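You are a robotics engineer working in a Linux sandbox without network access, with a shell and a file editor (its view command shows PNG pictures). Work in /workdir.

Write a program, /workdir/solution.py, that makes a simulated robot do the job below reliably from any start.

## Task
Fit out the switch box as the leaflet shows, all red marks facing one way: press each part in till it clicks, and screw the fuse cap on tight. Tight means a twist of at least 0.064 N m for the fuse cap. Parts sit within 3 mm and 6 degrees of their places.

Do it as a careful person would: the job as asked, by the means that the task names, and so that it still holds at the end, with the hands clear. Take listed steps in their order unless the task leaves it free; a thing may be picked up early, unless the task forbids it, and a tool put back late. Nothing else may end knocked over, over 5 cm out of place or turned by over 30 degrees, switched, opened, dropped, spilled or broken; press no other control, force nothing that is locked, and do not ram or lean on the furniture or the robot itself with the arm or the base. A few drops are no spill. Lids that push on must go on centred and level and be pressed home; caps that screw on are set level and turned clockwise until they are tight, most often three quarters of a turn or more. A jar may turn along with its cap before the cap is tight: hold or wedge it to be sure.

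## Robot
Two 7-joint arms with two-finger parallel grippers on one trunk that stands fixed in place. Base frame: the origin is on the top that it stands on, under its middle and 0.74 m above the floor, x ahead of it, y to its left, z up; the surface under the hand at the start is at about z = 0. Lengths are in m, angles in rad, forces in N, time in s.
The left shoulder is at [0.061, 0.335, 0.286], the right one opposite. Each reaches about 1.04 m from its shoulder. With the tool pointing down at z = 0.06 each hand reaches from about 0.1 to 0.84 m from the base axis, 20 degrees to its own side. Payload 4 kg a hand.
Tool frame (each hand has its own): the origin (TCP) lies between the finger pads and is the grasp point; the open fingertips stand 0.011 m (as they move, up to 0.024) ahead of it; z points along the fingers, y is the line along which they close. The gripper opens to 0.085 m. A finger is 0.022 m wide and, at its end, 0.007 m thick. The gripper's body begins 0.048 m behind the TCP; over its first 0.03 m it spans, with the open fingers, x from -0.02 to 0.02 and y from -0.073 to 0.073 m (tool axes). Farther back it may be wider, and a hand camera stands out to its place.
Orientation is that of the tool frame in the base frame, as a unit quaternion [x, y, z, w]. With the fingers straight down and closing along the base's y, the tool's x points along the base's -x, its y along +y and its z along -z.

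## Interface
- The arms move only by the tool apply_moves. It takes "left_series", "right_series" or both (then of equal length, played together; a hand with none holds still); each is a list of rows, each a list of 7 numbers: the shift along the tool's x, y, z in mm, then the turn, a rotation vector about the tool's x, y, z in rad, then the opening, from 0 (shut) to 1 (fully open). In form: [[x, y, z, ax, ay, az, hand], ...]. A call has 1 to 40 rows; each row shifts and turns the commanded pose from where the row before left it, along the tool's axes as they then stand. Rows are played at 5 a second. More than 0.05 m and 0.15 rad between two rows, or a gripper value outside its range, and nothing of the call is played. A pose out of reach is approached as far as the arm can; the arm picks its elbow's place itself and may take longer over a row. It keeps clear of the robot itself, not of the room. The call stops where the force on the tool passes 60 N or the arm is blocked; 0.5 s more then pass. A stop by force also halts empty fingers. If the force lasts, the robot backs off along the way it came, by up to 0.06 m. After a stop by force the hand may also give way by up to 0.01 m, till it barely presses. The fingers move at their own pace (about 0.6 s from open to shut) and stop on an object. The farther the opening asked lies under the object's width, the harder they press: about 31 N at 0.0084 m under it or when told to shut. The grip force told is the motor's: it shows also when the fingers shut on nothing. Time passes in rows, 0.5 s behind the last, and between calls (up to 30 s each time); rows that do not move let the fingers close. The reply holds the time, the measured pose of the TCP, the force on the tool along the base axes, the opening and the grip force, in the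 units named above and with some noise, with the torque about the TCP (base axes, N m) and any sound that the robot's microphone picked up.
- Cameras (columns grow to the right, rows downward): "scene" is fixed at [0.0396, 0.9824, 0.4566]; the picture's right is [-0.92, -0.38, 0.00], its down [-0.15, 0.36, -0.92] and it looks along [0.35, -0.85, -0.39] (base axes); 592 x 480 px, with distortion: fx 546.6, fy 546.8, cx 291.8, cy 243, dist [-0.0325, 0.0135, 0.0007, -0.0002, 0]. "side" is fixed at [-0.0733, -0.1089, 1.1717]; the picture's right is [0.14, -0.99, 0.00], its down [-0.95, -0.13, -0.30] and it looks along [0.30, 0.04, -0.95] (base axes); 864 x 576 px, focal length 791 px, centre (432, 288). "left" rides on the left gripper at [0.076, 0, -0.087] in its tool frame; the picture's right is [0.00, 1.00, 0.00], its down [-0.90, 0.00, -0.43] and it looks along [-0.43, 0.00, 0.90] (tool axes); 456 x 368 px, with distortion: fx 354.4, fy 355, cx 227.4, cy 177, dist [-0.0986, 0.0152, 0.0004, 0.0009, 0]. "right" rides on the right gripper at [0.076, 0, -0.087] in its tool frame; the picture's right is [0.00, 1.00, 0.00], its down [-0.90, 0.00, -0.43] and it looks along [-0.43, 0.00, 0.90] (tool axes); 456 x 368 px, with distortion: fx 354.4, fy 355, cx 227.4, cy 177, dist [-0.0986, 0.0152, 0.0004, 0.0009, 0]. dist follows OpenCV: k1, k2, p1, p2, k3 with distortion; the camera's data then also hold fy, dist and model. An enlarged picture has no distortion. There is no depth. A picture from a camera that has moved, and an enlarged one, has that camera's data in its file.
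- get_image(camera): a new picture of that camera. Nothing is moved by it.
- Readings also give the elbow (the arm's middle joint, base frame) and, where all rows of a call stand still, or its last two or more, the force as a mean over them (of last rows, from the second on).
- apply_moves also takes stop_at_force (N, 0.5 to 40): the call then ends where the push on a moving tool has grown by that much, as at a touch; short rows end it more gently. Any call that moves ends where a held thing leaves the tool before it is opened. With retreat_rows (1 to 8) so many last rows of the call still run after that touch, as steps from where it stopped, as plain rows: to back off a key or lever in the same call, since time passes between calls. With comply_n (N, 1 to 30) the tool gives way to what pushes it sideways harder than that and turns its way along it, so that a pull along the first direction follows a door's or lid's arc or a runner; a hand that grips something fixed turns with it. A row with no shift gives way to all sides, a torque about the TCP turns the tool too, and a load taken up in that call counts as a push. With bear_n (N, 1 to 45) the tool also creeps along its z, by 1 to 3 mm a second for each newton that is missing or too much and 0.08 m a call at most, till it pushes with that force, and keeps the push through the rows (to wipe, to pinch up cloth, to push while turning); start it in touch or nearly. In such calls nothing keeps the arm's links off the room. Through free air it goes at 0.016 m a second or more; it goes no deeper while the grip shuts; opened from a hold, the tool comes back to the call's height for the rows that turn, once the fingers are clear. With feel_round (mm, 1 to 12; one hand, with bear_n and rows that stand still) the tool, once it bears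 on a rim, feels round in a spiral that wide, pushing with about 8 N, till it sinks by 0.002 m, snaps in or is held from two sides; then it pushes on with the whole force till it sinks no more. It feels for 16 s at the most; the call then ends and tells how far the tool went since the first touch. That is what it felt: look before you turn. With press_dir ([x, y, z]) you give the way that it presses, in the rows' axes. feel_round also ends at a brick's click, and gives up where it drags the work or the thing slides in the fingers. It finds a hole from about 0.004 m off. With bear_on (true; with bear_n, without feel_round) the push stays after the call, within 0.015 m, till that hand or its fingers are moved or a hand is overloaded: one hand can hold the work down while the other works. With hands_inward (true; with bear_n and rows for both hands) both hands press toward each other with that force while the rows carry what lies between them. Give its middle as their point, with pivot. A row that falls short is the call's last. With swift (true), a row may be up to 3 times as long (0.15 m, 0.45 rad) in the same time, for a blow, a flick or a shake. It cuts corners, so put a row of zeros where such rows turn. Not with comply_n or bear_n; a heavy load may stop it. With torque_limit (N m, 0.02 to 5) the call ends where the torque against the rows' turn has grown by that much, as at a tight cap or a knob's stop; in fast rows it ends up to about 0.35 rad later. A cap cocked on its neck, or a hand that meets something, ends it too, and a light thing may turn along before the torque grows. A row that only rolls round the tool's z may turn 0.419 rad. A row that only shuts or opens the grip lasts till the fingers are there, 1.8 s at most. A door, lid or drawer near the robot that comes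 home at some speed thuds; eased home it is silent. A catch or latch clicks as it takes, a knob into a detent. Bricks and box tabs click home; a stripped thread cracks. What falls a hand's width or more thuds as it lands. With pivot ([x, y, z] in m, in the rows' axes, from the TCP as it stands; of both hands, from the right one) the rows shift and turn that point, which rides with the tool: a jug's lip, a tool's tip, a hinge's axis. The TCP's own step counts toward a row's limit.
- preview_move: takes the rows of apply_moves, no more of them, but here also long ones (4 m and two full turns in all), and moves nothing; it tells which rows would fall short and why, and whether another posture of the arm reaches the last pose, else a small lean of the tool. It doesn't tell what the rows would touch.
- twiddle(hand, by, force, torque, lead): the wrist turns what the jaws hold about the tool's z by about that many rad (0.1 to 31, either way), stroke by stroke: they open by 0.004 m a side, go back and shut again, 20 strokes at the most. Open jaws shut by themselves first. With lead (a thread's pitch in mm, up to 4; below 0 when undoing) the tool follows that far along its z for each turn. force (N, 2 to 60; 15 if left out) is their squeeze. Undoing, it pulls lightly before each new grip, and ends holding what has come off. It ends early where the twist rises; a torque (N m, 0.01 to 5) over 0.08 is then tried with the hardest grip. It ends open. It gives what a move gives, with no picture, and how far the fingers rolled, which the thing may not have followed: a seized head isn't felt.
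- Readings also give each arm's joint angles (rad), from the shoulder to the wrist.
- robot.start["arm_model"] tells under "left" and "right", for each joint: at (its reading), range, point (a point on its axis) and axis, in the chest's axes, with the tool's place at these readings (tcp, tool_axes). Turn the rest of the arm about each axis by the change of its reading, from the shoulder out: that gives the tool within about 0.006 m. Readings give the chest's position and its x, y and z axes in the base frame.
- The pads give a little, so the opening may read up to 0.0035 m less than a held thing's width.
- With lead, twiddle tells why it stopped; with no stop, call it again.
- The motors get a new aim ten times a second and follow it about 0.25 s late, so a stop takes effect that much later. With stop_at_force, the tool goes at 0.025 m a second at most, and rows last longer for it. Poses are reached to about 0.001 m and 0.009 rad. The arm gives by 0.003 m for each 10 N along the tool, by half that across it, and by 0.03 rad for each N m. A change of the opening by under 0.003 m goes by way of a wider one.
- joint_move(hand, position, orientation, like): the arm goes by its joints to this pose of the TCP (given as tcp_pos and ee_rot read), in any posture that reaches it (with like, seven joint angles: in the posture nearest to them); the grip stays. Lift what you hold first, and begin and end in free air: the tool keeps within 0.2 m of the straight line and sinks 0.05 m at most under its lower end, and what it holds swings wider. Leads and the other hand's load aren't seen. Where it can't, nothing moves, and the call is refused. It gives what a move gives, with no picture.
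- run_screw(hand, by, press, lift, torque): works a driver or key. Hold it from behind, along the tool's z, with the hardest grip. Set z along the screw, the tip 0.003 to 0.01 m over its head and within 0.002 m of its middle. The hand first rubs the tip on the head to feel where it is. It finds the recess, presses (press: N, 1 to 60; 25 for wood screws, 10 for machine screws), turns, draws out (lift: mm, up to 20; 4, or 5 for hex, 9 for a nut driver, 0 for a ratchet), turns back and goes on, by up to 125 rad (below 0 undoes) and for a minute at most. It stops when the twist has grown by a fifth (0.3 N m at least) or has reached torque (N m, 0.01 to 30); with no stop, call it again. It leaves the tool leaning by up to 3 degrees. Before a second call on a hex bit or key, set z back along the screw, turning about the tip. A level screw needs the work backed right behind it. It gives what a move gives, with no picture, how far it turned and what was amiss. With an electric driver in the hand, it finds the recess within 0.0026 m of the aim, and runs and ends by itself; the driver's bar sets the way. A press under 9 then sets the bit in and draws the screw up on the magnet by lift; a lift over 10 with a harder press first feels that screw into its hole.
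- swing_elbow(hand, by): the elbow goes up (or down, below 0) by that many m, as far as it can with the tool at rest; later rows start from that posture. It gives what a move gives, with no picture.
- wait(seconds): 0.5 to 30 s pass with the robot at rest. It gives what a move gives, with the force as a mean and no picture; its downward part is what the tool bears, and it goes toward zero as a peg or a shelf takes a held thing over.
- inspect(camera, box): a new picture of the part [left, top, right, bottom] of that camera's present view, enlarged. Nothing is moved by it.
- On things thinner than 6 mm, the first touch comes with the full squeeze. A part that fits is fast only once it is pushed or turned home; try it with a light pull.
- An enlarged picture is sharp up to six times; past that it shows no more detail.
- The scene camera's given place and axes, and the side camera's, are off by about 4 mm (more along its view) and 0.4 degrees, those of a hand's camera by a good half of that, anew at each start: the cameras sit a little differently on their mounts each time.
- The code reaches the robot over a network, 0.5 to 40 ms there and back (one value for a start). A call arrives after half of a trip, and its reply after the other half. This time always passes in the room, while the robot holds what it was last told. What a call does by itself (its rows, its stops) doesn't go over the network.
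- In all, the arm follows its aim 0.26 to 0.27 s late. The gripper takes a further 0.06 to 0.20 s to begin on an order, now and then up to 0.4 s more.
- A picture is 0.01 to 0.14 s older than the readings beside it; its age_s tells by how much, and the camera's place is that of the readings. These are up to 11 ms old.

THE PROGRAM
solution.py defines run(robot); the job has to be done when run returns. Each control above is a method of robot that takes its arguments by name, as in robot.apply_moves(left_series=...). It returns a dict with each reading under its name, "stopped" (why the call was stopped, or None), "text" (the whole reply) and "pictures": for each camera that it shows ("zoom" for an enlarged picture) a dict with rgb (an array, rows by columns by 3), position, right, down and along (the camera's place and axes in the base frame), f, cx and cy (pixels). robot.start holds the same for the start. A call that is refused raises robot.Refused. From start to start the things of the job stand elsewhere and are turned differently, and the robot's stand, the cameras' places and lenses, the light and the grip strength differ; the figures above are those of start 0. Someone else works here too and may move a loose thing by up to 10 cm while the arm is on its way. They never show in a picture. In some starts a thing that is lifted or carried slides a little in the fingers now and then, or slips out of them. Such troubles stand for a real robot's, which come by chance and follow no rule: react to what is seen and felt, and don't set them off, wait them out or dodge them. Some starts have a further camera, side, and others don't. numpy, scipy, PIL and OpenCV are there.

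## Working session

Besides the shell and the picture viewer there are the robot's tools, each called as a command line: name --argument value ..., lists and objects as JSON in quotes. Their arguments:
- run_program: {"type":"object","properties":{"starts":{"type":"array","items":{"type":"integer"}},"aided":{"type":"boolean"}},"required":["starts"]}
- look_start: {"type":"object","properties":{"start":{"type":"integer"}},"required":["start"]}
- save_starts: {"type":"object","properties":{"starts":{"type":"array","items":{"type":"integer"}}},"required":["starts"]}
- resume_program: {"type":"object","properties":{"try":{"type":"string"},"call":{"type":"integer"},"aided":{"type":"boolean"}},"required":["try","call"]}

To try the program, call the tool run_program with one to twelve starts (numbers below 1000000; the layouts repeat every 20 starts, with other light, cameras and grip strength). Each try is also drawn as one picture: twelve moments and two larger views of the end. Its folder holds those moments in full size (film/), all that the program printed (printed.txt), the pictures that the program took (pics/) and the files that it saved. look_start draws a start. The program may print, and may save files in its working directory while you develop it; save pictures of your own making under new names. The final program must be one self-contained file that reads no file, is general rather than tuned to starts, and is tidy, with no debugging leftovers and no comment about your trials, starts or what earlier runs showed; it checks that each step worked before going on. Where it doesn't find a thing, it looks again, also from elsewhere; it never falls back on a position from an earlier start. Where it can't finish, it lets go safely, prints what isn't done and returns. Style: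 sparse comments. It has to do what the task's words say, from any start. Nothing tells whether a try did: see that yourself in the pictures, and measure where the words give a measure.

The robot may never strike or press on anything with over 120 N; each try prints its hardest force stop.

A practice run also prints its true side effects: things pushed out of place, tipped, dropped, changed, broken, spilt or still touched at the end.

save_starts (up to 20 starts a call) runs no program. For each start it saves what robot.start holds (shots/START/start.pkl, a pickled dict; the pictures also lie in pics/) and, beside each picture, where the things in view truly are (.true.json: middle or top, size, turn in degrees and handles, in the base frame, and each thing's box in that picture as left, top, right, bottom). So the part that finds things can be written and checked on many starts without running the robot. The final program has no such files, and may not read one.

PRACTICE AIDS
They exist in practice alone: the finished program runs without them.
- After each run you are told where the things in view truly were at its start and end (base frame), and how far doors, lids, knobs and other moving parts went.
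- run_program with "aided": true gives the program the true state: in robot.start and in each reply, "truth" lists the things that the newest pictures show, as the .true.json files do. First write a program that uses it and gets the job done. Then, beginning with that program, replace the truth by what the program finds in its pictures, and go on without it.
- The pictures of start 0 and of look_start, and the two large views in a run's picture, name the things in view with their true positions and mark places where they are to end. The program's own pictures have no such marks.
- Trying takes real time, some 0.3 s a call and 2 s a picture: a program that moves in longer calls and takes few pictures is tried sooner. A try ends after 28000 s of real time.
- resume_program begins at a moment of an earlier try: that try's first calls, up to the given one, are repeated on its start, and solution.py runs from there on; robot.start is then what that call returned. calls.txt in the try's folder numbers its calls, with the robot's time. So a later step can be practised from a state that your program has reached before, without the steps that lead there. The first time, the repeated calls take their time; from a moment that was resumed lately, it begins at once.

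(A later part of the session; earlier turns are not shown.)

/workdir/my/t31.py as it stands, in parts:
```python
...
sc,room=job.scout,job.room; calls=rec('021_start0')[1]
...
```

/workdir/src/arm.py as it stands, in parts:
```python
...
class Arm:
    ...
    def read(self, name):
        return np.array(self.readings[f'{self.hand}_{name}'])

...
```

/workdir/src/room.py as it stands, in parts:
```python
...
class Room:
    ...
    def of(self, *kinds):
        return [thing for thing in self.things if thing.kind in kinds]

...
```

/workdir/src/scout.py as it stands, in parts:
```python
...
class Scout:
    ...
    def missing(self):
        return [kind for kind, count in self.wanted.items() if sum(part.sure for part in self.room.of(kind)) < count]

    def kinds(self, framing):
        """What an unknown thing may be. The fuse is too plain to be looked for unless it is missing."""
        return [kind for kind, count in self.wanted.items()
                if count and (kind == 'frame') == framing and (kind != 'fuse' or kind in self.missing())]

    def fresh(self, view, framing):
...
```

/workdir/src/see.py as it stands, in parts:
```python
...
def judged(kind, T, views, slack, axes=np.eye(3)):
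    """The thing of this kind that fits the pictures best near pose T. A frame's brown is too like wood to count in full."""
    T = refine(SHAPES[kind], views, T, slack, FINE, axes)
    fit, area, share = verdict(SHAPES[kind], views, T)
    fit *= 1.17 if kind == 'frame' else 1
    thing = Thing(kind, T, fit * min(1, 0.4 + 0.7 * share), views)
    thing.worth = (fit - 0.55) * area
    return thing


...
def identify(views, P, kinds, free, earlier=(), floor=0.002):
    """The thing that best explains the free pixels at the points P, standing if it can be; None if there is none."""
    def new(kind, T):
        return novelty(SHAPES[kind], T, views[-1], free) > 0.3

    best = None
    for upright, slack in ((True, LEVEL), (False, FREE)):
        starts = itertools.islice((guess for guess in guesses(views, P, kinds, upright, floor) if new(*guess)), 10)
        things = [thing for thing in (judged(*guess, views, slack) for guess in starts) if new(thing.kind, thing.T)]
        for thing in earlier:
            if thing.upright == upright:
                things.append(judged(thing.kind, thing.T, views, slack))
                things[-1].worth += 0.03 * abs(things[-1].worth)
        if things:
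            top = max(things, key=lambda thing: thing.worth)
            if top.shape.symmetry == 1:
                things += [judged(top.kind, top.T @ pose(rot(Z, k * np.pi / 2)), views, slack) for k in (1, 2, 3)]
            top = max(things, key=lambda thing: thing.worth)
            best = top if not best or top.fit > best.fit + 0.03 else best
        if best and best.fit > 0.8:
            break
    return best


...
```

```bash
cd /workdir && cat src/arm.py src/room.py src/plan.py
```

```text
from see import *
from kin import *

STILL = [0, 0, 0, 0, 0, 0]
# Balls that cover an arm: shares of foot, shoulder, elbow, wrist and TCP, and radius.
BALLS = np.array([[1 - s, s, 0, 0, 0, 0.055] for s in (0.2, 0.45, 0.7, 1)] + [[0, 1 - s, s, 0, 0, 0.06] for s in np.arange(1, 7) / 6]
                 + [[0, 0, 1 - s, s, 0, 0.055] for s in np.arange(1, 6) / 5] + [[0, 0, 0, 1 - s, s, 0.05] for s in (0.2, 0.4)]
                 + [[0, 0, 0, 0.35, 0.65, 0.11], [0, 0, 0, 0.05, 0.95, 0.07]])


class Trouble(Exception):
    pass


class Arm:
    """One arm with its gripper and camera."""

    def __init__(self, robot, hand, readings):
        self.robot, self.hand, self.readings = robot, hand, readings
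        self.chain = Chain(robot.start['arm_model'][hand], np.array(robot.start['chest position']))
        self.lens = robot.start['pictures'][hand]
        self.camera, self.mount = inv(self.T) @ View(self.lens).given, np.eye(4)
        self.aim, self.opening, self.held, self.grasp, self.home = self.T, WIDEST, None, None, None

    def read(self, name):
        return np.array(self.readings[f'{self.hand}_{name}'])

    @property
    def T(self):
        return pose(Rot.from_quat(self.read('ee_rot')).as_matrix(), self.read('tcp_pos'))

    @property
    def q(self):
        return self.read('joint angles')

    @property
    def gap(self):
        return float(self.read('finger_gap'))

    @property
    def span(self):
        """The width of the held part between the fingers."""
        return np.ptp(self.held.shape.corners @ self.grasp[:3, 1])

    @property
    def holding(self):
        return bool(self.held) and self.gap > max(self.span - 0.0055, 0.0012)

    def false_alarm(self, stopped):
        return 'left the tool' in (stopped or '') and (self.holding or not self.held)

    def call(self, control, **arguments):
        """Runs a control, counts the latches heard to take or give, and tells why it stopped, if it did."""
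        try:
            reply = getattr(self.robot, control)(**arguments)
        except self.robot.Refused as refusal:
            raise Trouble(f'{control} refused: {refusal}') from None
        self.readings.update(reply)
        heard = ' '.join(line for line in reply['text'].splitlines() if line.startswith('heard'))
        self.readings['clicks'] += heard.count('snap') - heard.count('pop')
        if self.held:
            self.held.T = self.T @ inv(self.grasp)
        return reply['stopped']

    def rows(self, rows, **options):
        series = [[*map(float, row), self.opening / WIDEST] for row in rows]
        stopped = self.call('apply_moves', **{f'{self.hand}_series': series}, **options)
        for row in rows:
            self.aim = self.aim @ pose(Rot.from_rotvec(row[3:]).as_matrix(), np.array(row[:3]) * MM)
        if stopped or 'bear_n' in options:
            self.aim = self.T
        return stopped

    def line(self, T, step=0.03, **options):
        D = inv(self.aim) @ T
        turn = rotvec(D[:3, :3])
        n = min(int(max(np.linalg.norm(D[:3, 3]) / step, np.linalg.norm(turn) / 0.14)) + 1, 40)
        stopped = self.rows([[*Rot.from_rotvec(-turn * i / n).apply(D[:3, 3]) / n / MM, *turn / n] for i in range(n)], **options)
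        return self.line(T, step, **options) if self.false_alarm(stopped) else stopped

    def grip(self, opening):
        if opening != self.opening:
            self.opening = float(np.clip(opening, 0, WIDEST))
            self.rows([STILL])

    def go(self, T, q=None):
        if q is None:
            (q,), (valid,) = self.chain.solve(T[None])
            if not valid:
                raise Trouble('out of reach')
        stopped = self.call('joint_move', hand=self.hand, position=T[:3, 3].tolist(), like=q.tolist(),
                            orientation=Rot.from_matrix(T[:3, :3]).as_quat().tolist())
        self.aim = self.T if stopped else T
        if self.false_alarm(stopped):
            self.go(T, q)
        elif stopped:
            raise Trouble(stopped)

    def picture(self, P=None, pad=0):
        """An undistorted picture of the whole view, or an enlarged one of the points P."""
        size = np.array(self.lens['rgb'].shape[1::-1])
        low, high = np.zeros(2), size
        if P is not None:
            c = apply(inv(self.T @ self.camera @ self.mount), P)
            x = np.clip(c[:, :2] / c[:, 2:], -1, 1)
            uv = x * (1 + self.lens.get('dist', [0])[0] * (x ** 2).sum(1, keepdims=True)) * self.lens['f'] + [self.lens['cx'], self.lens['cy']]
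            pad = pad / c[:, 2].mean() * self.lens['f']
            low, high = np.clip(uv.min(0) - pad, 0, size - 40), np.clip(uv.max(0) + pad, 40, size)
        return View(self.robot.inspect(camera=self.hand, box=[int(v) for v in (*low, *high)])['pictures']['zoom'], self.mount)

    def body(self, q):
        """The centres of the arm's balls and the tool's poses in postures q."""
        L = self.chain.links(q)
        T = L[:, 6] @ self.chain.tool
        joints = [L[:, j, :3, :3] @ self.chain.point[j] + L[:, j, :3, 3] for j in (1, 3, 5)]
        return BALLS[:, :5] @ np.stack([joints[0] * (X + Y), *joints, T[:, :3, 3]], 1), T

    def outline(self):
        """Points on the gripper and on what it holds, in the tool's frame."""
        cloud = gripper(self.gap).cloud
        return np.r_[cloud, apply(inv(self.grasp), self.held.shape.corners)] if self.held else cloud
from arm import *

HIGH = 0.125
SHELF_DEPTH, SHELF_HEIGHT = 0.25, 0.75


def carried(T, P):
    return P @ T[..., :3, :3].swapaxes(-1, -2) + T[..., None, :3, 3]


def backed(T, distance):
    return T @ pose(p=-distance * Z)


def lifted(T, height):
    T = T.copy()
    T[..., 2, 3] += height
    return T


def aloft(T, outline):
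    """The tool's poses raised till hand and load pass over all that lies on the table."""
    return lifted(T, np.maximum(HIGH - carried(T, outline)[..., 2].min(-1), 0))


class Room:
    """What stands where, and how the arms get about in it."""

    def __init__(self, robot):
        self.readings = dict(robot.start, clicks=0)
        self.arms = [Arm(robot, hand, self.readings) for hand in ('left', 'right')]
        self.things = [Thing('trunk', np.eye(4))] + [Thing('arm base', pose(p=arm.chain.shoulder * (X + Y))) for arm in self.arms]
        self.table, self.box, self.active = np.array([[-1.0, -1], [1, 1]]), None, self.arms[0]

    @property
    def clicks(self):
        return self.readings['clicks']

    def of(self, *kinds):
        return [thing for thing in self.things if thing.kind in kinds]

    def other(self, arm):
        return self.arms[arm is self.arms[0]]

    def spare(self, arm, q, outline):
        """For each posture, the least distance from walls, tall things and the robot itself."""
        other = self.other(arm)
        balls, T = arm.body(q)
        P = np.concatenate([balls[:, 5:-2], carried(T, outline)], 1)
        r = np.r_[BALLS[5:-2, 5], np.zeros(len(outline))]
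        x, y, z = np.moveaxis(P, 2, 0)
        (_, right), (back, left) = self.table
        room = [back - 0.01 - x, y - right - 0.01, left + 0.05 - y, np.maximum(back - SHELF_DEPTH - x, SHELF_HEIGHT - z), z - 0.05 + (r == 0)]
        for thing in self.of('leaflet', 'trunk'):
            room.append(thing.distance(P.reshape(-1, 3)).reshape(x.shape))
        there = other.body((other.q if other.home is None else other.home[1])[None])[0][0]
        room.append((np.linalg.norm(P[:, :, None] - there, axis=3) - BALLS[:, 5]).min(2))
        room.append((np.linalg.norm(P[:, :, None] - balls[:, None, :8], axis=3) - BALLS[:8, 5]).min(2) - 0.015 + (np.arange(len(r)) < 8))
        return (np.min(room, 0) - r).min(1)

    def clearance(self, T, gap, skip=None):
        """The least distance of the gripper at pose T from the table and the things on it."""
        hand = gripper(gap)
        points = apply(T, hand.cloud)
        least = points[:, 2].min()
        for thing in self.things:
            if thing is not skip and thing.solid and np.linalg.norm(thing.middle - T[:3, 3]) < thing.shape.radius + 0.26:
                P = apply(inv(T) @ thing.T, thing.shape.cloud)
                P = P[((P > hand.corners.min(0) - 0.01) & (P < hand.corners.max(0) + 0.01)).all(1)]
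                near = points[np.linalg.norm(points - thing.middle, axis=1) < thing.shape.radius + 0.01]
                least = min(least, hand.distance(P).min(initial=1), thing.distance(near).min(initial=1))
        return least

    def routes(self, arm, T):
        """Clear ways by the joints to pose T, shortest first, as lists of poses with their postures."""
        outline, start = arm.outline(), arm.q
        poses = np.array([arm.T, T] + [lifted(end, h) for end in (arm.T, T) for h in (0.08, 0.18)])
        q, valid = arm.chain.solve(poses)
        if not valid[1]:
            raise Trouble('out of reach')
        q[0], valid[0] = start, True
        hubs = np.tile(arm.chain.solve(pose(DOWN, arm.chain.shoulder + [0.3, 0, 0.04])[None])[0], (9, 1))
        hubs[:, 0], hubs[:, 6] = np.linspace(-2, 2, 9), q[:2, 6].mean()
        q, poses = np.r_[q[valid], hubs], np.r_[poses[valid], arm.body(hubs)[1]]
        length = np.abs(q[:, None] - q).max(2) + 0.3
        need = min(0.02, self.spare(arm, q[:2], outline).min() - 0.003)
        floor = min(HIGH, carried(poses[:2], outline)[..., 2].min()) - 0.02

        @functools.lru_cache(None)
        def clear(i, j):
            way = np.linspace(q[i], q[j], int(length[i, j] / 0.08))
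            P = carried(arm.body(way)[1], outline)
            bow = np.linalg.norm(P[:, 0] - np.linspace(P[0, 0], P[-1, 0], len(P)), axis=1).max()
            return bow < 0.19 and P[..., 2].min() > max(floor, P[[0, -1], :, 2].min() - 0.045) and self.spare(arm, way, outline).min() > need

        ways = [(0, *via, 1) for n in range(4) for via in itertools.permutations(range(2, len(q)), n)]
        for way in sorted(ways, key=lambda way: length[way[:-1], way[1:]].sum()):
            if all(map(clear, way, way[1:])):
                yield [(poses[i], q[i]) for i in way[1:]]

    def rise(self, arm):
        T = aloft(arm.aim, arm.outline())
        if T[2, 3] > arm.aim[2, 3] + 0.003 and arm.line(T):
            raise Trouble(arm.readings['stopped'])

    def move(self, arm, T):
        self.rise(arm)
        for way in self.routes(arm, T):
            for step in way:
                arm.go(*step)
            return
        raise Trouble('no clear way')

    def park(self, arm):
        if arm.home is not None and np.abs(arm.q - arm.home[1]).max() > 0.1:
            self.move(arm, arm.home[0])

    def travel(self, arm, T):
        """Brings the tool to T from above, with the other arm out of the way."""
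        self.park(self.other(arm))
        self.active = arm
        above = aloft(T, arm.outline())
        self.move(arm, above)
        if above[2, 3] > T[2, 3] + 0.001:
            arm.go(T)

    def choose_homes(self):
        for arm, side in zip(self.arms, (1, -1)):
            R = rot(Z, side * np.linspace(0, 1.6, 17))
            T = np.array([pose(turn @ rot(Z, np.pi) @ DOWN, arm.chain.shoulder + turn @ [0.26, 0, 0.04]) for turn in R])
            q, valid = arm.chain.solve(T)
            away = np.minimum(np.linalg.norm(T[:, :2, 3] - self.box.middle[:2], axis=1), 0.5) - 0.001 * np.arange(len(T))
            k = np.argmax(away - 10 * np.maximum(0.04 - self.spare(arm, q, arm.outline()), 0) - 10 * ~valid)
            arm.home = T[k], q[k]
from room import *

# Heights of the grip above the foot (mm), and the most that the tool may lean while it fits the part (degrees).
HOLDS = {kind: ([25.5], 20) for kind in PARTS} | {'frame': ([8.5], 20), 'fuse': ([25.5], 90), 'knob': ([9.5], 20), 'fuse cap': ([12.5, 17.5], 0),
                                                  'adaptor': ([32.5, 39], 60), 'night lamp': ([26.5, 31], 60)}
LEANS = np.radians([0, -8, 8, -16, 16, *range(30, 181, 15), *range(-165, -20, 15)])
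ROUND = ('fuse', 'knob', 'fuse cap')
STAND_OFF = 0.1


def width(part, grasp):
    return np.ptp(part.shape.corners @ grasp[..., :3, 1].T, axis=0)


def grasps(part):
    """Tool poses in the part's frame that grip it, and how little each is to be liked."""
    level_turn = np.arctan2(part.T[2, 1], part.T[2, 0]) if part.T[2, 2] < 0.99 else 0
    turns_about = level_turn + np.arange(12) * np.pi / 6 if part.kind in ROUND else np.arange(4) * np.pi / 2
    heights, found = HOLDS[part.kind][0], []
    for A, lean in itertools.product(rot(Z, turns_about), LEANS):
        along, across = np.ptp(part.shape.corners @ A[:, :2], axis=0)
        R = A @ rot(Y, lean) @ DOWN
        if across < 0.07 and part.T[2, :3] @ R[:, 2] < 0.05:
            for height, (depth, dislike), aside in itertools.product(heights, ((4.5, 0), (2.5, 0.4), (8, 0.3)), [0] if part.kind in ROUND else range(-2, 3)):
                p = height * MM * Z + A[:, 0] * aside * along / 10 + R[:, 2] * (depth * MM - tip(across))
                found.append((pose(R, p), dislike + 0.3 * abs(aside) + abs(lean) + 0.08 * (height - heights[0])))
    return map(np.array, zip(*found))


def strain(arm, T, back):
    """How awkward it is to work at each tool pose and to come to it from back along the tool; infinite if it can't be done."""
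    cost, i = np.full(len(T), np.inf), np.flatnonzero(T[:, 2, 2] < 0.05)
    if len(i):
        stations = np.array([T[i], lifted(T[i], 0.11), backed(T[i], back), aloft(backed(T[i], back), gripper(WIDEST).corners)])
        q, valid = arm.chain.solve(stations.reshape(-1, 4, 4))
        q, valid = q.reshape(4, -1, 7), valid.reshape(4, -1).all(0)
        slack = np.minimum(q - arm.chain.range[:, 0], arm.chain.range[:, 1] - q)
        slack[..., 3] = np.minimum(slack[..., 3], q[..., 3] - 0.35)
        awkward = np.arccos(-T[i, 2, 2].clip(-1, 1)) + 2 * np.maximum(0.25 - slack.min((0, 2)), 0) + 0.05 * np.abs(q[0, :, 6])
        cost[i] = np.where(valid & (np.ptp(q, axis=0).max(1) < 1), awkward, np.inf)
    return cost


class Planner:
    """Chooses the arm, the grasp and where a part is put."""

    def __init__(self, room):
        self.room = room

    def free(self, arm, T, gap, back):
        q = arm.chain.solve(np.array([T, backed(T, back), aloft(backed(T, back), gripper(WIDEST).corners)]))[0]
        return self.room.spare(arm, q[:1], gripper(gap).cloud)[0] > 0 and self.room.spare(arm, q[1:], gripper(WIDEST).cloud).min() > 0.01

    def opening(self, part, grasp):
        """How wide to open the fingers for the grasp, and the room that this leaves."""
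        T, across = part.T @ grasp, width(part, grasp)
        shut = min(self.room.clearance(T, across + 0.002, part), self.room.clearance(backed(T, STAND_OFF), WIDEST) - 0.005)
        if shut < 0:
            return across, shut
        return max(((gap, min(shut, self.room.clearance(T, gap))) for gap in across + np.array([0.02, 0.014, 0.008])), key=lambda o: min(o[1], 0.006))

    def can_put(self, arm, part, grasp, goal, least=0.0006):
        T, across = goal @ grasp, width(part, grasp)
        return all(self.room.clearance(T, gap, part) > least for gap in (across - 0.003, across + 0.007)) and self.free(arm, T, across, 0.05)

    def options(self, arms, G, cost, goals, goal_costs):
        """Arms, grasps and goals that are in reach, the best first."""
        found = []
        for arm, arm_cost in zip(arms, cost):
            i = np.flatnonzero(np.isfinite(arm_cost))
            total = arm_cost[i, None] + goal_costs + strain(arm, (goals @ G[i, None]).reshape(-1, 4, 4), 0.05).reshape(len(i), len(goals))
            found += [(total[a, b], arm, i[a], goals[b]) for a, b in np.argwhere(np.isfinite(total))]
        return sorted(found, key=lambda option: option[0])

    def transfer(self, part, goals, goal_costs, fitting):
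        """The best arm, grasp and goal to take the part to one of the goals, and their cost; None if there is no way."""
        G, dislike = grasps(part)
        if fitting:
            dislike[-G[:, 2, 2] < np.cos(np.radians(HOLDS[part.kind][1] + 1))] = np.inf
        cost = [dislike + strain(arm, part.T @ G, STAND_OFF) + 0.3 * (arm is not self.room.active) + part.failures(arm, G) for arm in self.room.arms]

        @functools.lru_cache(None)
        def tightness(arm, i):
            gap, room = self.opening(part, G[i])
            return max(0.004 - room, 0) / 0.004 if room > 0.0006 and self.free(arm, part.T @ G[i], gap, STAND_OFF) else np.inf

        best, least = None, np.inf
        for total, arm, i, goal in self.options(self.room.arms, G, cost, goals, goal_costs):
            if total >= least:
                break
            if total + tightness(arm, i) < least and self.can_put(arm, part, G[i], goal):
                least = total + tightness(arm, i)
                best = arm, G[i], goal, least
        return best

    def goal(self, arm, goals, goal_costs):
        """The best of the goals for what the arm holds. The fingers may touch down just short of it."""
        for _, _, _, goal in self.options([arm], arm.grasp[None], np.zeros((1, 1)), goals, goal_costs):
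            if self.can_put(arm, arm.held, arm.grasp, lifted(goal, 0.002), -0.0005):
                return goal

    def stages(self, part, attitudes):
        """Poses in which the part can be put down on free ground that both arms reach, and their costs."""
        room = self.room
        spots = GROUND[::5, ::5].reshape(-1, 3)
        spots = spots[((spots[:, :2] > room.table[0] + 0.1) & (spots[:, :2] < room.table[1] - 0.1)).all(1)]
        taken = np.concatenate([apply(t.T, t.shape.cloud) for t in room.things if t is not part])
        space = cKDTree(taken[taken[:, 2] > 0.006, :2]).query(spots[:, :2])[0] - part.shape.radius
        reach = np.array([np.linalg.norm(spots[:, :2] - arm.chain.shoulder[:2], axis=1) for arm in room.arms])
        cost = 5 * np.maximum(np.abs(reach - 0.46) - 0.17, 0).sum(0) + 10 * np.maximum(0.05 - space, 0) + np.where(space < 0.01, np.inf, 0)
        cost += np.linalg.norm(spots - room.box.middle, axis=1)
        goals, costs = [], []
        while len(goals) < 5 and np.isfinite(cost.min()):
            spot = spots[np.argmin(cost)]
            R = (rot(Z, np.arange(8) * np.pi / 4)[:, None] @ attitudes).reshape(-1, 3, 3)
            goals.append(resting(part.shape, R, spot[None] + 0.004 * Z * any(abs(apply(inv(t.T), spot)).max() < 0.155 for t in room.of('tray'))))
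            costs.append(np.full(len(R), cost.min()))
            cost[np.linalg.norm(spots - spot, axis=1) < 0.1] = np.inf
        return np.reshape(goals, (-1, 4, 4)), np.ravel(costs)
```

```bash
cd /workdir && cat src/parts.py src/hand.py src/find.py; cat my/devtail.py; cat my/t31.py
```

```text
from geom import *

SLOT_X, SLOT_Y = (-62.5, -37.5, 0, 50), (42.5, -42.5)
RACK_PLACES = (('fuse', (61, -95, 0)), ('frame', (-42, 15, 7)), ('frame', (-42, 100, 7)))
THREE_PINS, TWO_PINS = ((3.9, (0, 11.1)), (2.9, (9.55, -11.1)), (2.9, (-9.55, -11.1))), ((2.9, (9.55, 0)), (2.9, (-9.55, 0)))


def module(width, paint):
    return [(block(width, 45, 18.2, 30), paint), (block(width - 4.4, 40, 0, 18.2), 'black')]


def holes(pattern, z):
    return [(level(ring(r, 16), z, at), 'hole') for r, at in pattern]


def pins(pattern, z):
    return [(lathe((r - 0.4, 0), (r - 0.4, z), at=at, n=12), 'brass') for r, at in pattern]


def switch(width):
    rocker, mark = block(width - 5, 36, 30, 31), level(rect(10, 6), 0, (0, 12))
    rocker[4:, 2], mark[:, 2] = 32.6 + 0.075 * rocker[4:, 1], 32.7 + 0.075 * mark[:, 1]
    return Shape(module(width, 'white') + [(rocker, 'white')], [(mark, 'red')])


def dial():
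    dots = [(level(ring(1.15, 8), 30, (19.7 * np.sin(a), 19.7 * np.cos(a))), 'black') for a in np.arange(1, 6) * np.pi / 3.5]
    return Shape(module(49.2, 'white') + [(lathe((3, 30), (3, 41)), 'steel')], dots + [(level(ring(1.9, 12), 30, (0, 19.8)), 'red')])


def rack():
    solids = [(block(7, 154, 0, 7, (x, 57)), 'grey') for x in (-102, 18)] + [(lathe((9.1, 0), (9.1, 12.2), at=RACK_PLACES[0][1][:2]), 'black')]
    stands = ((-92, THREE_PINS), (-7, TWO_PINS))
    return Shape(solids + [(block(49.6, 47.6, 0, 19.3, (x, -95)), 'grey') for x, _ in stands],
                 [(outline + [x, -95, 0], paint) for x, pattern in stands for outline, paint in holes(pattern, 19.3)], 1.5)


def leaflet():
    sheet, prop = (np.array([(x, y, z) for x in (-w, w) for y, z in side])
                   for w, side in ((210, ((0, 0), (2, 0), (191, 265), (193, 265))), (208, ((4, 0), (193, 0), (193, 260)))))
    return Shape([(sheet, 'white'), (prop, 'unknown')], step=4)


SHAPES = {
    'box': Shape([(block(199, 159, 0, 42), 'slate'), (block(14, 15, 14, 28, (0, 87)), 'black')],
                 [(level(rect(46.3 if x >= 0 else 21.3, 41), 42, (x, y)), 'black') for x in SLOT_X for y in SLOT_Y], 2.5),
    'pilot lamp': Shape(module(24.2, 'white') + [(block(15.7, 29.8, 30, 33), 'red')], symmetry=2),
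    'narrow switch': switch(24.2),
    'wide switch': switch(49.2),
    'three-pin socket': Shape(module(49.3, 'cream'), holes(THREE_PINS, 30)),
    'two-pin socket': Shape(module(49.3, 'grey'), holes(TWO_PINS, 30), symmetry=2),
    'fan regulator': dial(),
    'fuse holder': Shape(module(24.0, 'black') + [(lathe((6.7, 30), (6.7, 36)), 'brass')], holes([(4.4, (0, 0))], 36), symmetry=2),
    'frame': Shape([(block(163, 5.7, 0, 10, (0, y)), 'brown') for y in (-26.7, 26.7)]
                   + [(block(5.7, 54, 0, 9.8, (x, 0)), 'brown') for x in (-78.65, 78.65)], step=1.5, symmetry=2),
    'fuse': Shape([(lathe((3.05, 0), (3.05, 31.7), n=16), 'steel')], symmetry=12),
    'knob': Shape([(lathe((14.9, 0), (14.9, 12), (14.3, 15.3), (13.3, 16.5), n=32), 'lead')], [(level(rect(3, 10.7), 16.9, (0, 6.7)), 'red')]),
    'fuse cap': Shape([(lathe((11, 0), (11, 18.5), (9, 20), n=32), 'black')], [(level(ring(6.1, 16), 20), 'yellow')], symmetry=12),
    'adaptor': Shape([(block(39.8, 41.8, 16.5, 48, r=2.6), 'white')] + pins(THREE_PINS, 16.5), holes(THREE_PINS, 48)),
    'night lamp': Shape([(block(40, 33.8, 16, 36, r=2.6), 'white'), (lathe((14, 36), (15.2, 47), (12.6, 55.6), (6.6, 61)), 'green')]
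                        + pins(TWO_PINS, 16), symmetry=2),
    'tray': Shape([(block(292, 302, 0, 4), 'blue')] + [(block(290, 9, 0, 16, (0, y)), 'blue') for y in (-155.5, 155.5)]
                  + [(block(9, 300, 0, 16, (x, 0)), 'blue') for x in (-150.5, 150.5)], step=2.5, symmetry=2),
    'rack': rack(),
    'leaflet': leaflet(),
    'trunk': Shape([(points, 'unknown') for points in (lathe((51, 0), (51, 46)), lathe((40, 46), (40, 92)), block(190, 60, 90, 112, (-23, 0)),
                    np.r_[level(ring(19, 12), 110, (-8, 0)), level(ring(19, 12), 800, (-215, 0))])], step=3),
    'arm base': Shape([(lathe((52, 0), (56, 340), n=12), 'unknown')], step=3),
}
from find import *

DOWN = np.diag([-1.0, 1, -1])
WIDEST = 0.085


def tip(gap):
    """How far the fingertips stand ahead of the TCP."""
    return np.sqrt(0.05715 ** 2 - (gap / 2 - 0.0049) ** 2) - 0.0325


@functools.lru_cache(None)
def gripper_mm(gap, whole):
    g, t = gap / 2, tip(gap * MM) / MM
    link = ((g + 2, t - 37.5), (g + 15, t - 32), (g + 32, t - 46), (61 + g / 4, -62), (61 + g / 4, -88), (10, -88), (10, -50))
    finger = [block(22, 6.5, t - 37.5, t, (0, g + 3.25)), block(14, 7, t - 37.5, t - 6.5, (0, g + 10)),
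              np.array([(x, y, z) for x in (-18, 18) for y, z in link])]
    body = [block(42, 84, -105, -48), lathe((39, -140), (39, -100), n=12), lathe((48, -250), (48, -140), n=12),
            block(24, 34, -125, -83, (-45, 0)), block(66, 28, -122, -83, (66, 0)), block(44, 86, -170, -136, (56, 0))]
    shape = Shape([(s, 'black') for s in finger + [s * [1, -1, 1] for s in finger] + body * whole], step=10)
    rims = np.array([(x, side * (g + y), t) for x in (-11, -5.5, 0, 5.5, 11) for y in (0, 6.5) for side in (-1, 1)])
    shape.cloud = np.r_[rims * MM, shape.corners, shape.cloud]
    return shape


def gripper(gap, whole=True):
    return gripper_mm(int(round(gap / MM)), whole)
from parts import *

_k = np.arange(120) + 0.5
DIRECTIONS = np.c_[np.sqrt(1 - (1 - _k / 60) ** 2)[:, None] * np.c_[np.cos(2.39996 * _k), np.sin(2.39996 * _k)], 1 - _k / 60]
SPOTS, EDGES, EDGE_WIDTH = 50, 70, 5


def spread(weights, n):
    return np.searchsorted(np.cumsum(weights), (np.arange(n) + 0.5) / n * weights.sum())


def template(shape, k):
    """Rows of point, normal or tangent, paint and weight for the shape as seen from direction k."""
    if k not in shape.templates:
        eye = shape.middle + 0.5 * DIRECTIONS[k]
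        (i, area), j = shape.spots_seen(eye), shape.edges_seen(eye)
        length = shape.length[j] * np.linalg.norm(np.cross(shape.tangent[j], DIRECTIONS[k]), axis=1)
        i, j = i[spread(area, SPOTS)], j[spread(length, EDGES)]
        shape.templates[k] = np.r_[
            np.c_[shape.spot[i], shape.normal[i], shape.paint[i], np.full(SPOTS, area.sum() / SPOTS)],
            np.c_[shape.point[j], shape.tangent[j], np.zeros(EDGES), np.full(EDGES, EDGE_WIDTH * length.sum() / EDGES)]].astype(np.float32)
    return shape.templates[k]


def rate(shape, view, T, blur):
    """Evidence in mm2 for each of the poses T."""
    if len(T) > 5000:
        return np.concatenate([rate(shape, view, some, blur) for some in np.array_split(T, len(T) // 4000 + 1)])
    halvings = int(np.clip(round(np.log2(0.5 * blur * view.f / view.eye[2])), 0, 3))
    maps, shrink = view.evidence()[halvings], 0.5 ** halvings
    C = (inv(view.T) @ T).astype(np.float32)
    bins = np.argmax(-np.einsum('nab,na->nb', C[:, :3, :3], C[:, :3, 3] + C[:, :3, :3] @ shape.middle) @ DIRECTIONS.T, axis=1)
    score = np.zeros(len(T))
    for k in np.unique(bins):
        rows, n = template(shape, k), np.flatnonzero(bins == k)
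        R = C[n, :3, :3]
        P = R @ rows[:, :3].T + C[n, :3, 3:]
        xy = P[:, :2] / np.maximum(P[:, 2:], 0.01)
        t = R @ rows[SPOTS:, 3:6].T
        t = t[:, :2] - xy[:, :, SPOTS:] * t[:, 2:]
        layer = np.c_[8 + rows[:SPOTS, 6].astype(int) + (T[n, 2, :3] @ rows[:SPOTS, 3:6].T < 0.5),
                      (np.arctan2(t[:, 1], t[:, 0]) * (8 / np.pi) + 12.5).astype(int) % 8]
        u, v = (np.clip((xy[:, a] * view.f + view.centre[a] + 0.5) * shrink + 1, 0, maps.shape[1 - a] - 1).astype(int) for a in (0, 1))
        score[n] = (maps[v, u, layer] @ rows[:, 7] - NEUTRAL * rows[:, 7].sum()) / 255
    return score


def distinct(shape, T, score, count):
    x = T[:, :3, 0]
    side = {1: x, 2: 0.5 * (x[:, :, None] * x[:, None]).reshape(-1, 9)}.get(shape.symmetry, x[:, :0])
    key = np.c_[(T[:, :3, :3] @ shape.middle + T[:, :3, 3]) / shape.radius, T[:, :3, 2], side]
    score, kept = score.copy(), []
    while len(kept) < count and score.max() > -np.inf:
        kept.append(np.argmax(score))
        score[np.linalg.norm(key - key[kept[-1]], axis=1) < 0.6] = -np.inf
    return T[kept]


def search(shape, views, T, step, upright, count=6):
    """The best few poses near the given ones, which lie about a step apart."""
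    rng = np.random.default_rng(0)
    score = sum(rate(shape, v, T, step) for v in views)
    T = distinct(shape, T, score, count)
    n = 50 if upright else 150
    while step > 1.2 * MM:
        turn = rng.normal(0, min(step / shape.radius, 0.25) * 0.8, (len(T), n, 3)) * (Z if upright else 1)
        shift = rng.normal(0, step * 0.6, (len(T), n, 3)) * (X + Y)
        turn[:, 0] = shift[:, 0] = 0
        tries = np.repeat(T[:, None], n, 1)
        tries[..., :3, :3] = Rot.from_rotvec(turn.reshape(-1, 3)).as_matrix().reshape(len(T), n, 3, 3) @ T[:, None, :3, :3]
        tries[..., :3, 3] += shift + (T[:, None, :3, :3] - tries[..., :3, :3]) @ shape.middle
        step *= 0.7
        score = sum(rate(shape, v, tries.reshape(-1, 4, 4), step) for v in views).reshape(len(T), n)
        T = tries[np.arange(len(T)), score.argmax(1)]
    order = np.argsort(-score.max(1))
    return T[order], score.max(1)[order]


def turns(shape, step, upright):
    """Orientations that move the shape's far corners by about a step from one to the next."""
    n = int(np.clip(np.pi * shape.radius / step, 12, 40)) // 4 * 4
    if upright:
        return rot(Z, np.arange(max(n // shape.symmetry, 1)) * 2 * np.pi / n)
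    spins = rot(Z, np.arange(12 // shape.symmetry) * np.pi / 6)
    ups = DIRECTIONS[::3] * [1, 1, 1]
    leans = Rot.from_rotvec(unit(np.cross(Z, ups)) * np.arccos(ups[:, 2:])).as_matrix()
    return (leans[:, None] @ spins).reshape(-1, 3, 3)


def resting(shape, R, places):
    """Poses with each orientation, resting at each place."""
    T = np.tile(np.eye(4), (len(R), len(places), 1, 1))
    T[..., :3, :3] = R[:, None]
    T[..., :3, 3] = places - np.c_[(R @ shape.middle)[:, :2], (R[:, 2] @ shape.corners.T).min(1)][:, None]
    return T.reshape(-1, 4, 4)


def verdict(shape, views, T):
    """How well the pictures bear out outline and paint, from 0 to 1; the area seen in mm2; and its share of the whole."""
    edges, length = support(shape, views, T)
    good = total = whole = 0
    for view in views:
        i, area = shape.spots_seen(apply(inv(T), view.eye))
        P = apply(T, shape.spot[i])
        steep = shape.normal[i] @ T[2, :3] < 0.5
        area = area * np.where(steep, 0.5, 1)
        whole, area = whole + area.sum(), area * view.shows(P)
        good, total = good + LIKENESS[view.pick(view.colour, P), shape.paint[i] + steep] @ area, total + area.sum()
    return (edges + good / max(total, 1)) / 2, total + EDGE_WIDTH * length, total / max(whole, 1)


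CELL = 0.004
GROUND = np.dstack(np.meshgrid(np.arange(-0.2, 1, CELL), np.arange(-1.1, 1.1, CELL), 0, indexing='ij')).reshape(300, -1, 3)
FLAT = (0.01, 0.01, 1e-4, 1e-4, 1e-4, 0.1)
BOX_SEEN = 0.45


def chart(views, paint, z=0):
    """For each view and ground cell: 1 where that paint shows at height z, -1 where another does, else 0."""
    return np.array([v.pick(np.where(LIKENESS[v.colour, PAINT[paint]] > 0.5, 1, -1) * v.open, GROUND + z * Z) for v in views])


def patches(mask, least):
    mask = cv2.morphologyEx(np.uint8(mask), cv2.MORPH_OPEN, np.ones((3, 3)))
    _, label, stats, _ = cv2.connectedComponentsWithStats(mask)
    return [GROUND[label == k] for k in 1 + np.argsort(-stats[1:, 4]) if stats[k, 4] * CELL ** 2 > least]


def find_table(views):
    top = (chart(views, 'wood') > 0).any(0) | (chart(views, 'blue') > 0).any(0)
    cells = patches(top, 0)[0][:, :2]
    return np.percentile(cells, [0.1, 99.9], axis=0), top


def find_leaflet(views, table, top):
    inside = ((GROUND[..., :2] > table[0]) & (GROUND[..., :2] < table[1])).all(2)
    vote = np.where(top, -2, (chart(views, 'white') > 0).any(0) * inside).astype(np.float32)
    behind, ahead = (cv2.boxFilter(vote, -1, (round(0.42 / CELL), 10), anchor=(52, k)) for k in (0, 9))
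    T = pose(rot(Z, -np.pi / 2), GROUND.reshape(-1, 3)[np.argmax(behind - 0.2 * np.maximum(ahead, -1))])
    return refine(SHAPES['leaflet'], views, T, (0.01, 0.02, 1e-4, 1e-4, 1e-4, 0.03), (12, 8, 5, 3))


def find_trays(views):
    for cells in patches(chart(views, 'blue', 0.014).sum(0) > 0, 0.04):
        centre, size, angle = cv2.minAreaRect(np.float32(cells[:, :2]))
        R = rot(Z, np.radians(angle + 90 * (size[0] > size[1])))
        yield refine(SHAPES['tray'], views, pose(R, [*centre, 0]), FLAT, (3, 2))


def find_box(shape, views, places):
    T = search(shape, views, resting(shape, turns(shape, 0.02, True), places), 0.02, True)[0][0]
    T = [refine(shape, views, T @ pose(R), FLAT, (5, 3, 2, 1)) for R in rot(Z, np.array([0, np.pi]))]
    return max(T, key=lambda T: verdict(shape, views, T)[0])


# ---- development harness ----
import pickle, time, traceback, resource
np.set_printoptions(precision=1, suppress=True, linewidth=200)
LOG = []
class Recorder:
    def __init__(s, robot): s.robot, s.start, s.Refused, s.calls, s.t, s.n = robot, robot.start, robot.Refused, [], 0, 0
    def __getattr__(s, name):
        def call(**k):
            s.n += 1
            try: r = getattr(s.robot, name)(**k)
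            except s.robot.Refused as e:
                s.calls.append((name, k, str(e))); say('REFUSED', name, str(e)[:200]); raise
            keep = dict(r)
            if 'pictures' in r: keep['pictures'] = {c: dict(p, rgb=int(p['rgb'].sum())) for c, p in r['pictures'].items()}
            s.calls.append((name, k, keep)); s.t = r.get('t', s.t); s.truth = r.get('truth', [])
            if name != 'inspect':
                extra = [l for l in r['text'].split('\n') if not l.startswith(('left_', 'right_', 'chest', 't:', 'stops so far')) and 'joints allow' not in l and not l.startswith('truth')]
                h = k.get('hand') or ('left' if 'left_series' in k else 'right')
                opts = {a: b for a, b in k.items() if a in ('stop_at_force', 'bear_n', 'feel_round', 'torque_limit')}
                if extra or opts or name == 'twiddle': say('  ', name[:5], h[0], opts or '', np.array(r[h + '_tcp_pos']) * 1000, 'F', r[h + '_contact_force'], 'gap', r[h + '_finger_gap'], ' / '.join(extra)[:330])
            return r
        return call
def say(*a):
    LOG.append(f'{REC.n:4d} {REC.t:6.1f} ' + ' '.join(map(str, a)))
    if ECHO: print(LOG[-1])
def ps(T): return f"{T[:3, 3] * 1000} yaw {np.degrees(np.arctan2(T[1, 0], T[0, 0])):.1f} tilt {np.degrees(np.arccos(min(1, T[2, 2]))):.1f}"
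def ts(t): return t and f"{t.kind} mid {t.middle * 1000} yaw {np.degrees(np.arctan2(t.T[1, 0], t.T[0, 0])):.1f} tilt {np.degrees(np.arccos(min(1, t.T[2, 2]))):.1f} fit {t.fit:.2f} v{len(t.views)}"
def delta(A, B): D = inv(A) @ B; return f"{D[:3, 3] * 1000} {np.degrees(rotvec(D[:3, :3]))}"
def wrap(cls, name, before=None, after=None):
    f = getattr(cls, name)
    def g(*a, **k):
        b = before(*a, **k) if before else None
        r = f(*a, **k)
        if after: after(r, b, *a, **k)
        return r
    setattr(cls, name, g)
ECHO, STASH = False, {}
KIND = {'cartridge fuse': 'fuse', 'switch box': 'box', 'trim frame': 'frame', 'regulator knob': 'knob', 'three-pin adaptor': 'adaptor', 'plug-in night lamp': 'night lamp'}
def true_off(t):
    L = [x for x in REC.truth if KIND.get(x['name'], x['name'].replace(' module', '')) == t.kind]
    if not L: return '-'
    x = min(L, key=lambda x: np.linalg.norm(x['centre'] - t.middle))
    return f"{(x['centre'] - t.middle) @ t.T[:3, :3] * 1000} t{x.get('tilt')}"
_support, _judged = support, judged
def support(*a, **k):
    r = STASH['support'] = _support(*a, **k); return r
def judged(*a, **k):
    r = _judged(*a, **k); STASH.setdefault('judged', []).append(r); STASH['judged'] = STASH['judged'][-10:]; return r
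wrap(Scout, 'survey', after=lambda r, b, s: say('table', s.room.table.ravel() * 1000, *[f'| {t.kind} {ps(t.T)}' for t in s.room.of('leaflet', 'tray', 'rack', 'box')]))
wrap(Scout, 'calibrate', after=lambda r, b, s, arm: say('calib', arm.hand, delta(np.eye(4), arm.mount), 'box', ps(s.room.box.T), 'sup %.2f' % STASH['support'][0]))
wrap(Scout, 'find_box', after=lambda r, b, s, arm: say('FOUND BOX', ps(s.room.box.T), 'sup %.2f' % STASH['support'][0]))
wrap(Scout, 'make_out', after=lambda r, b, s, *a: say('see', ts(r), r and r.sure and 'SURE' or ''))
wrap(Scout, 'visit', after=lambda r, b, s, spot, d, *a, **k: say('visit', r.hand, spot * 1000, d))
wrap(Scout, 'examine', after=lambda r, b, s, arm, part: say('examined', part.kind, '->', delta(part.T, r.T) if r else 'GONE'))
wrap(Scout, 'doubt', after=lambda r, b, s, spot=None: spot is not None and say('DOUBT', spot * 1000))
wrap(Scout, 'seek', after=lambda r, b, s, c=None: (not c or s.missing()) and say('seek', s.missing(), len(s.room.of(*PARTS)), 'parts'))
wrap(Scout, 'track_box', lambda s, *a: s.room.box.T, lambda r, b, s, *a: say('box', delta(b, s.room.box.T), 'sup %.2f %.0f' % STASH['support']))
wrap(Scout, 'track_held', lambda s, arm: arm.grasp, lambda r, b, s, arm: say('held', (inv(arm.grasp)[:3, 3] - inv(b)[:3, 3]) * 1000, np.degrees(rotvec(inv(arm.grasp)[:3, :3] @ b[:3, :3])), 'fit %.2f %.2f %.2f' % (STASH['judged'][0].fit, max(t.fit for t in STASH['judged'][1:4]), max(t.fit for t in STASH['judged'][4:])), 'stay', delta(arm.T @ inv(b), STASH['judged'][0].T), 'true', true_off(arm.held)))
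wrap(Planner, 'transfer', after=lambda r, b, s, part, g, c, fitting: say('plan', 'direct' if fitting else 'STAGE', r and f"{r[0].hand} cost {r[3]:.1f} lean {np.degrees(np.arccos(np.clip(-r[1][2, 2], -1, 1))):.0f} goal {r[2][:3, 3] * 1000}"))
wrap(Job, 'fit', lambda s, kind, *a: say('==', kind), lambda r, b, s, kind, *a: r and say('done', kind, 'clicks', s.room.readings['clicks']))
wrap(Job, 'pick', after=lambda r, b, s, arm, part, G: say('pick', r, 'gap %.1f' % (arm.gap * 1000)))
wrap(Job, 'push_in', lambda s, arm, goal, e: say('over', delta(goal, arm.held.T)), lambda r, b, s, arm, goal, e: say('in', r, delta(goal, arm.held.T)))
wrap(Job, 'ease', after=lambda r, b, s, arm, p: say('eased', arm.read('contact_force')))
wrap(Job, 'seated', after=lambda r, b, s, arm, kind, seat: say('seated', r, delta(s.room.box.T @ pose(p=seat), STASH['judged'][-1].T), 'fit %.2f' % STASH['judged'][-1].fit))
wrap(Job, 'press', lambda s, kind, seat: say('PRESS', kind))
_init = Trouble.__init__
def _trouble(s, *a): _init(s, *a); say('TROUBLE', *a)
Trouble.__init__ = _trouble
_run = run
def run(robot):
    global REC
    REC, t0 = Recorder(robot), time.process_time()
    try: _run(REC)
    except Exception: say('CRASH', traceback.format_exc()); print(LOG[-1])
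    say('end cpu %.0f rss %d' % (time.process_time() - t0, resource.getrusage(0).ru_maxrss / 1000)); print(LOG[-1])
    if type(robot).__name__ != 'Replay':
        open('log.txt', 'w').write('\n'.join(LOG) + '\n'); pickle.dump((dict(robot.start), REC.calls), open('rec.pkl', 'wb'))
# exercises the new scout code on recorded pictures
import sys,time,resource; sys.path.insert(0,'/workdir/my')
from replay import *
from rec import pic,rec
g,job=until('021_start0',40); globals().update({k:v for k,v in g.items() if k[0]!='_'}); g['ECHO']=True
sc,room=job.scout,job.room; calls=rec('021_start0')[1]
print(sc.missing(),(sc.unknown()>0).sum(),(sc.unknown()*sc.odd>0).sum())
im=np.dstack([sc.clear*60,(sc.unknown()>0)*150,sc.unknown()*sc.odd*255]).astype(np.uint8); cv2.imwrite('/tmp/m.png',cv2.resize(im[::-1,::-1],None,fx=2,fy=2,interpolation=0))
def at(n):
    room.readings.update(calls[n-1][2]); arm=room.arms[calls[n-1][1]['camera']=='right']
    for a in room.arms: a.picture=lambda *x,a=a: View(pic('021_start0',n),a.mount)
    return arm
for n,p in ((84,(272,-378)),(82,(380,-271)),(686,(466,-270))):
    part=min(room.of(*PARTS),key=lambda t:np.linalg.norm(t.middle[:2]*1000-p)); t=time.time(); sc.examine(at(n),part); print(time.time()-t)
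for n,kind,p in ((74,'night lamp',(224,-288)),(88,'knob',(464,-338)),(122,'knob',(205,-312)),(77,'knob',(489,364))):
    part=Thing(kind,pose(p=np.array([*p,4])*MM),0.5); room.things.append(part); t=time.time(); sc.examine(at(n),part); print(time.time()-t)
print(resource.getrusage(0).ru_maxrss/1000)
```

```bash
cd /workdir && python3 - <<'P'
import re
s=open('src/see.py').read()
s=s.replace("thing.worth = (fit - 0.55) * area","thing.worth = (fit - (0.55 if thing.upright else 0.58)) * area")
s=s.replace("""            top = max(things, key=lambda thing: thing.worth)
            best = top if not best or top.fit > best.fit + 0.03 else best
""","""            best = max(things + [best] * bool(best), key=lambda thing: thing.worth)
""")
open('src/see.py','w').write(s)
s=open('src/scout.py').read()
s=s.replace("""        \"\"\"What an unknown thing may be. The fuse is too plain to be looked for unless it is missing.\"\"\"
        return [kind for kind, count in self.wanted.items()
                if count and (kind == 'frame') == framing and (kind != 'fuse' or kind in self.missing())]
""","""        \"\"\"What an unknown thing may be. The fuse is too plain to be looked for unless it is missing.\"\"\"
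        return [kind for kind, count in self.wanted.items()
                if count and (kind == 'frame') == framing and not (kind == 'fuse' and self.room.of(kind))]
""")
open('src/scout.py','w').write(s)
P
export OMP_NUM_THREADS=1 OPENBLAS_NUM_THREADS=1; my/mk.sh dev && python3 my/t31.py 2>&1 | tail -22; cat src/geom.py | sed -n 1,60p
```

```text
  41  106.7 see fuse mid [ 272.5 -378.2   19.9] yaw -88.8 tilt 0.0 fit 0.77 v1 
  41  106.7 examined fuse -> [ 2.1 -1.1  0. ] [-0.  -0.   0.1]
2.1355140209198
  41  106.7 see frame mid [ 380.3 -271.    16. ] yaw -89.0 tilt 0.0 fit 0.83 v1 SURE
  41  106.7 examined frame -> [ 0.  -1.2  0. ] [-0.  -0.  -0.1]
0.30432701110839844
  41  106.7 see frame mid [ 465.9 -269.8   16. ] yaw -88.8 tilt 0.0 fit 0.87 v1 SURE
  41  106.7 examined frame -> [ 0.5 -0.5  0. ] [-0.  -0.   0.1]
0.2909097671508789
  41  106.7 see night lamp mid [ 223.7 -287.9   27.7] yaw 86.2 tilt 44.3 fit 0.68 v1 
  41  106.7 examined night lamp -> [21.  -1.9  1.9] [-36.6 -32.   82.2]
1.1666250228881836
  41  106.7 see knob mid [ 460.6 -333.7   19.2] yaw -90.3 tilt 0.0 fit 0.35 v1 
  41  106.7 examined knob -> GONE
1.1600818634033203
  41  106.7 see fuse holder mid [ 226.9 -307.5   24.7] yaw 164.6 tilt 85.5 fit 0.44 v1 
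  41  106.7 examined knob -> GONE
1.1775097846984863
  41  106.7 see fuse holder mid [490.5 361.7  22. ] yaw 29.0 tilt 0.0 fit 0.87 v1 SURE
  41  106.7 examined knob -> [ 1.5 -2.3 -0. ] [ 0. -0. 29.]
0.28795647621154785
304.864
import functools
import itertools

import cv2
import numpy as np
from scipy.spatial import ConvexHull, cKDTree
from scipy.spatial.transform import Rotation as Rot

MM = 0.001
X, Y, Z = np.eye(3)

# Mean and spread of log brightness, log red/blue and log green/magenta on faces that look up.
PAINTS = {
    'wood': (4.55, 0.57, 0.02, 0.45, 0.11, 0.025),
    'blue': (4.45, -0.53, -0.06, 0.45, 0.14, 0.025),
    'white': (5.35, 0.03, 0.01, 0.22, 0.07, 0.025),
    'cream': (5.3, 0.25, 0.075, 0.22, 0.07, 0.025),
    'grey': (4.95, -0.05, 0, 0.24, 0.07, 0.025),
    'lead': (4.7, -0.03, 0, 0.3, 0.07, 0.025),
    'steel': (4.9, 0, 0, 0.4, 0.09, 0.025),
    'black': (3.8, -0.02, 0, 0.5, 0.16, 0.03),
    'hole': (3.5, 0.1, 0.03, 0.55, 0.35, 0.08),
    'red': (4.6, 1.0, -0.45, 0.35, 0.42, 0.15),
    'green': (4.5, -0.2, 0.7, 0.35, 0.15, 0.2),
    'yellow': (4.65, 1.25, 0.48, 0.3, 0.25, 0.12),
    'brass': (4.6, 0.9, 0.25, 0.6, 0.3, 0.1),
    'brown': (4.3, 0.62, -0.05, 0.36, 0.2, 0.025),
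    'slate': (4.62, -0.21, 0.01, 0.27, 0.08, 0.02),
    'unknown': (0, 0, 0, 0.1, 0.1, 0.1),
}

PAINT = {name: 2 * i for i, name in enumerate(PAINTS)}


def colour_table():
    """For each colour, how surely it is each paint, on a flat and on a steep face, and not the table or a tray."""
    rgb = np.indices((64,) * 3, np.float32).reshape(3, -1).T * 4 + 2
    tone = np.log(rgb + 12) @ np.float32([[1 / 3, 1, -0.5], [1 / 3, 0, 1], [1 / 3, -1, -0.5]])
    table = np.empty((len(rgb), 2 * len(PAINTS)), np.float32)
    for k, (model, steep) in enumerate(itertools.product(np.float32(list(PAINTS.values())), (0, 1))):
        mean, spread = model[:3] * (1 - steep * np.float32([0.14, 0.3, 0.3])), np.hypot(model[3:], steep * np.float32([0.25, 0.3, 0.04]))
        table[:, k] = np.exp(-0.5 * np.square((tone - mean) / spread).sum(1))
    ground = table[:, PAINT['wood']] + table[:, PAINT['blue']]
    for k, near in enumerate(table.T):
        near /= near + 0.03 + ground * (k > 3)
    return table


LIKENESS = colour_table()
PAINT_BYTES, NEUTRAL = np.uint8(255 * LIKENESS), 89


def unit(v):
    return v / (np.linalg.norm(v, axis=-1, keepdims=True) + 1e-12)


def rot(axis, angle):
    return Rot.from_rotvec(np.multiply.outer(angle, axis)).as_matrix()
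```

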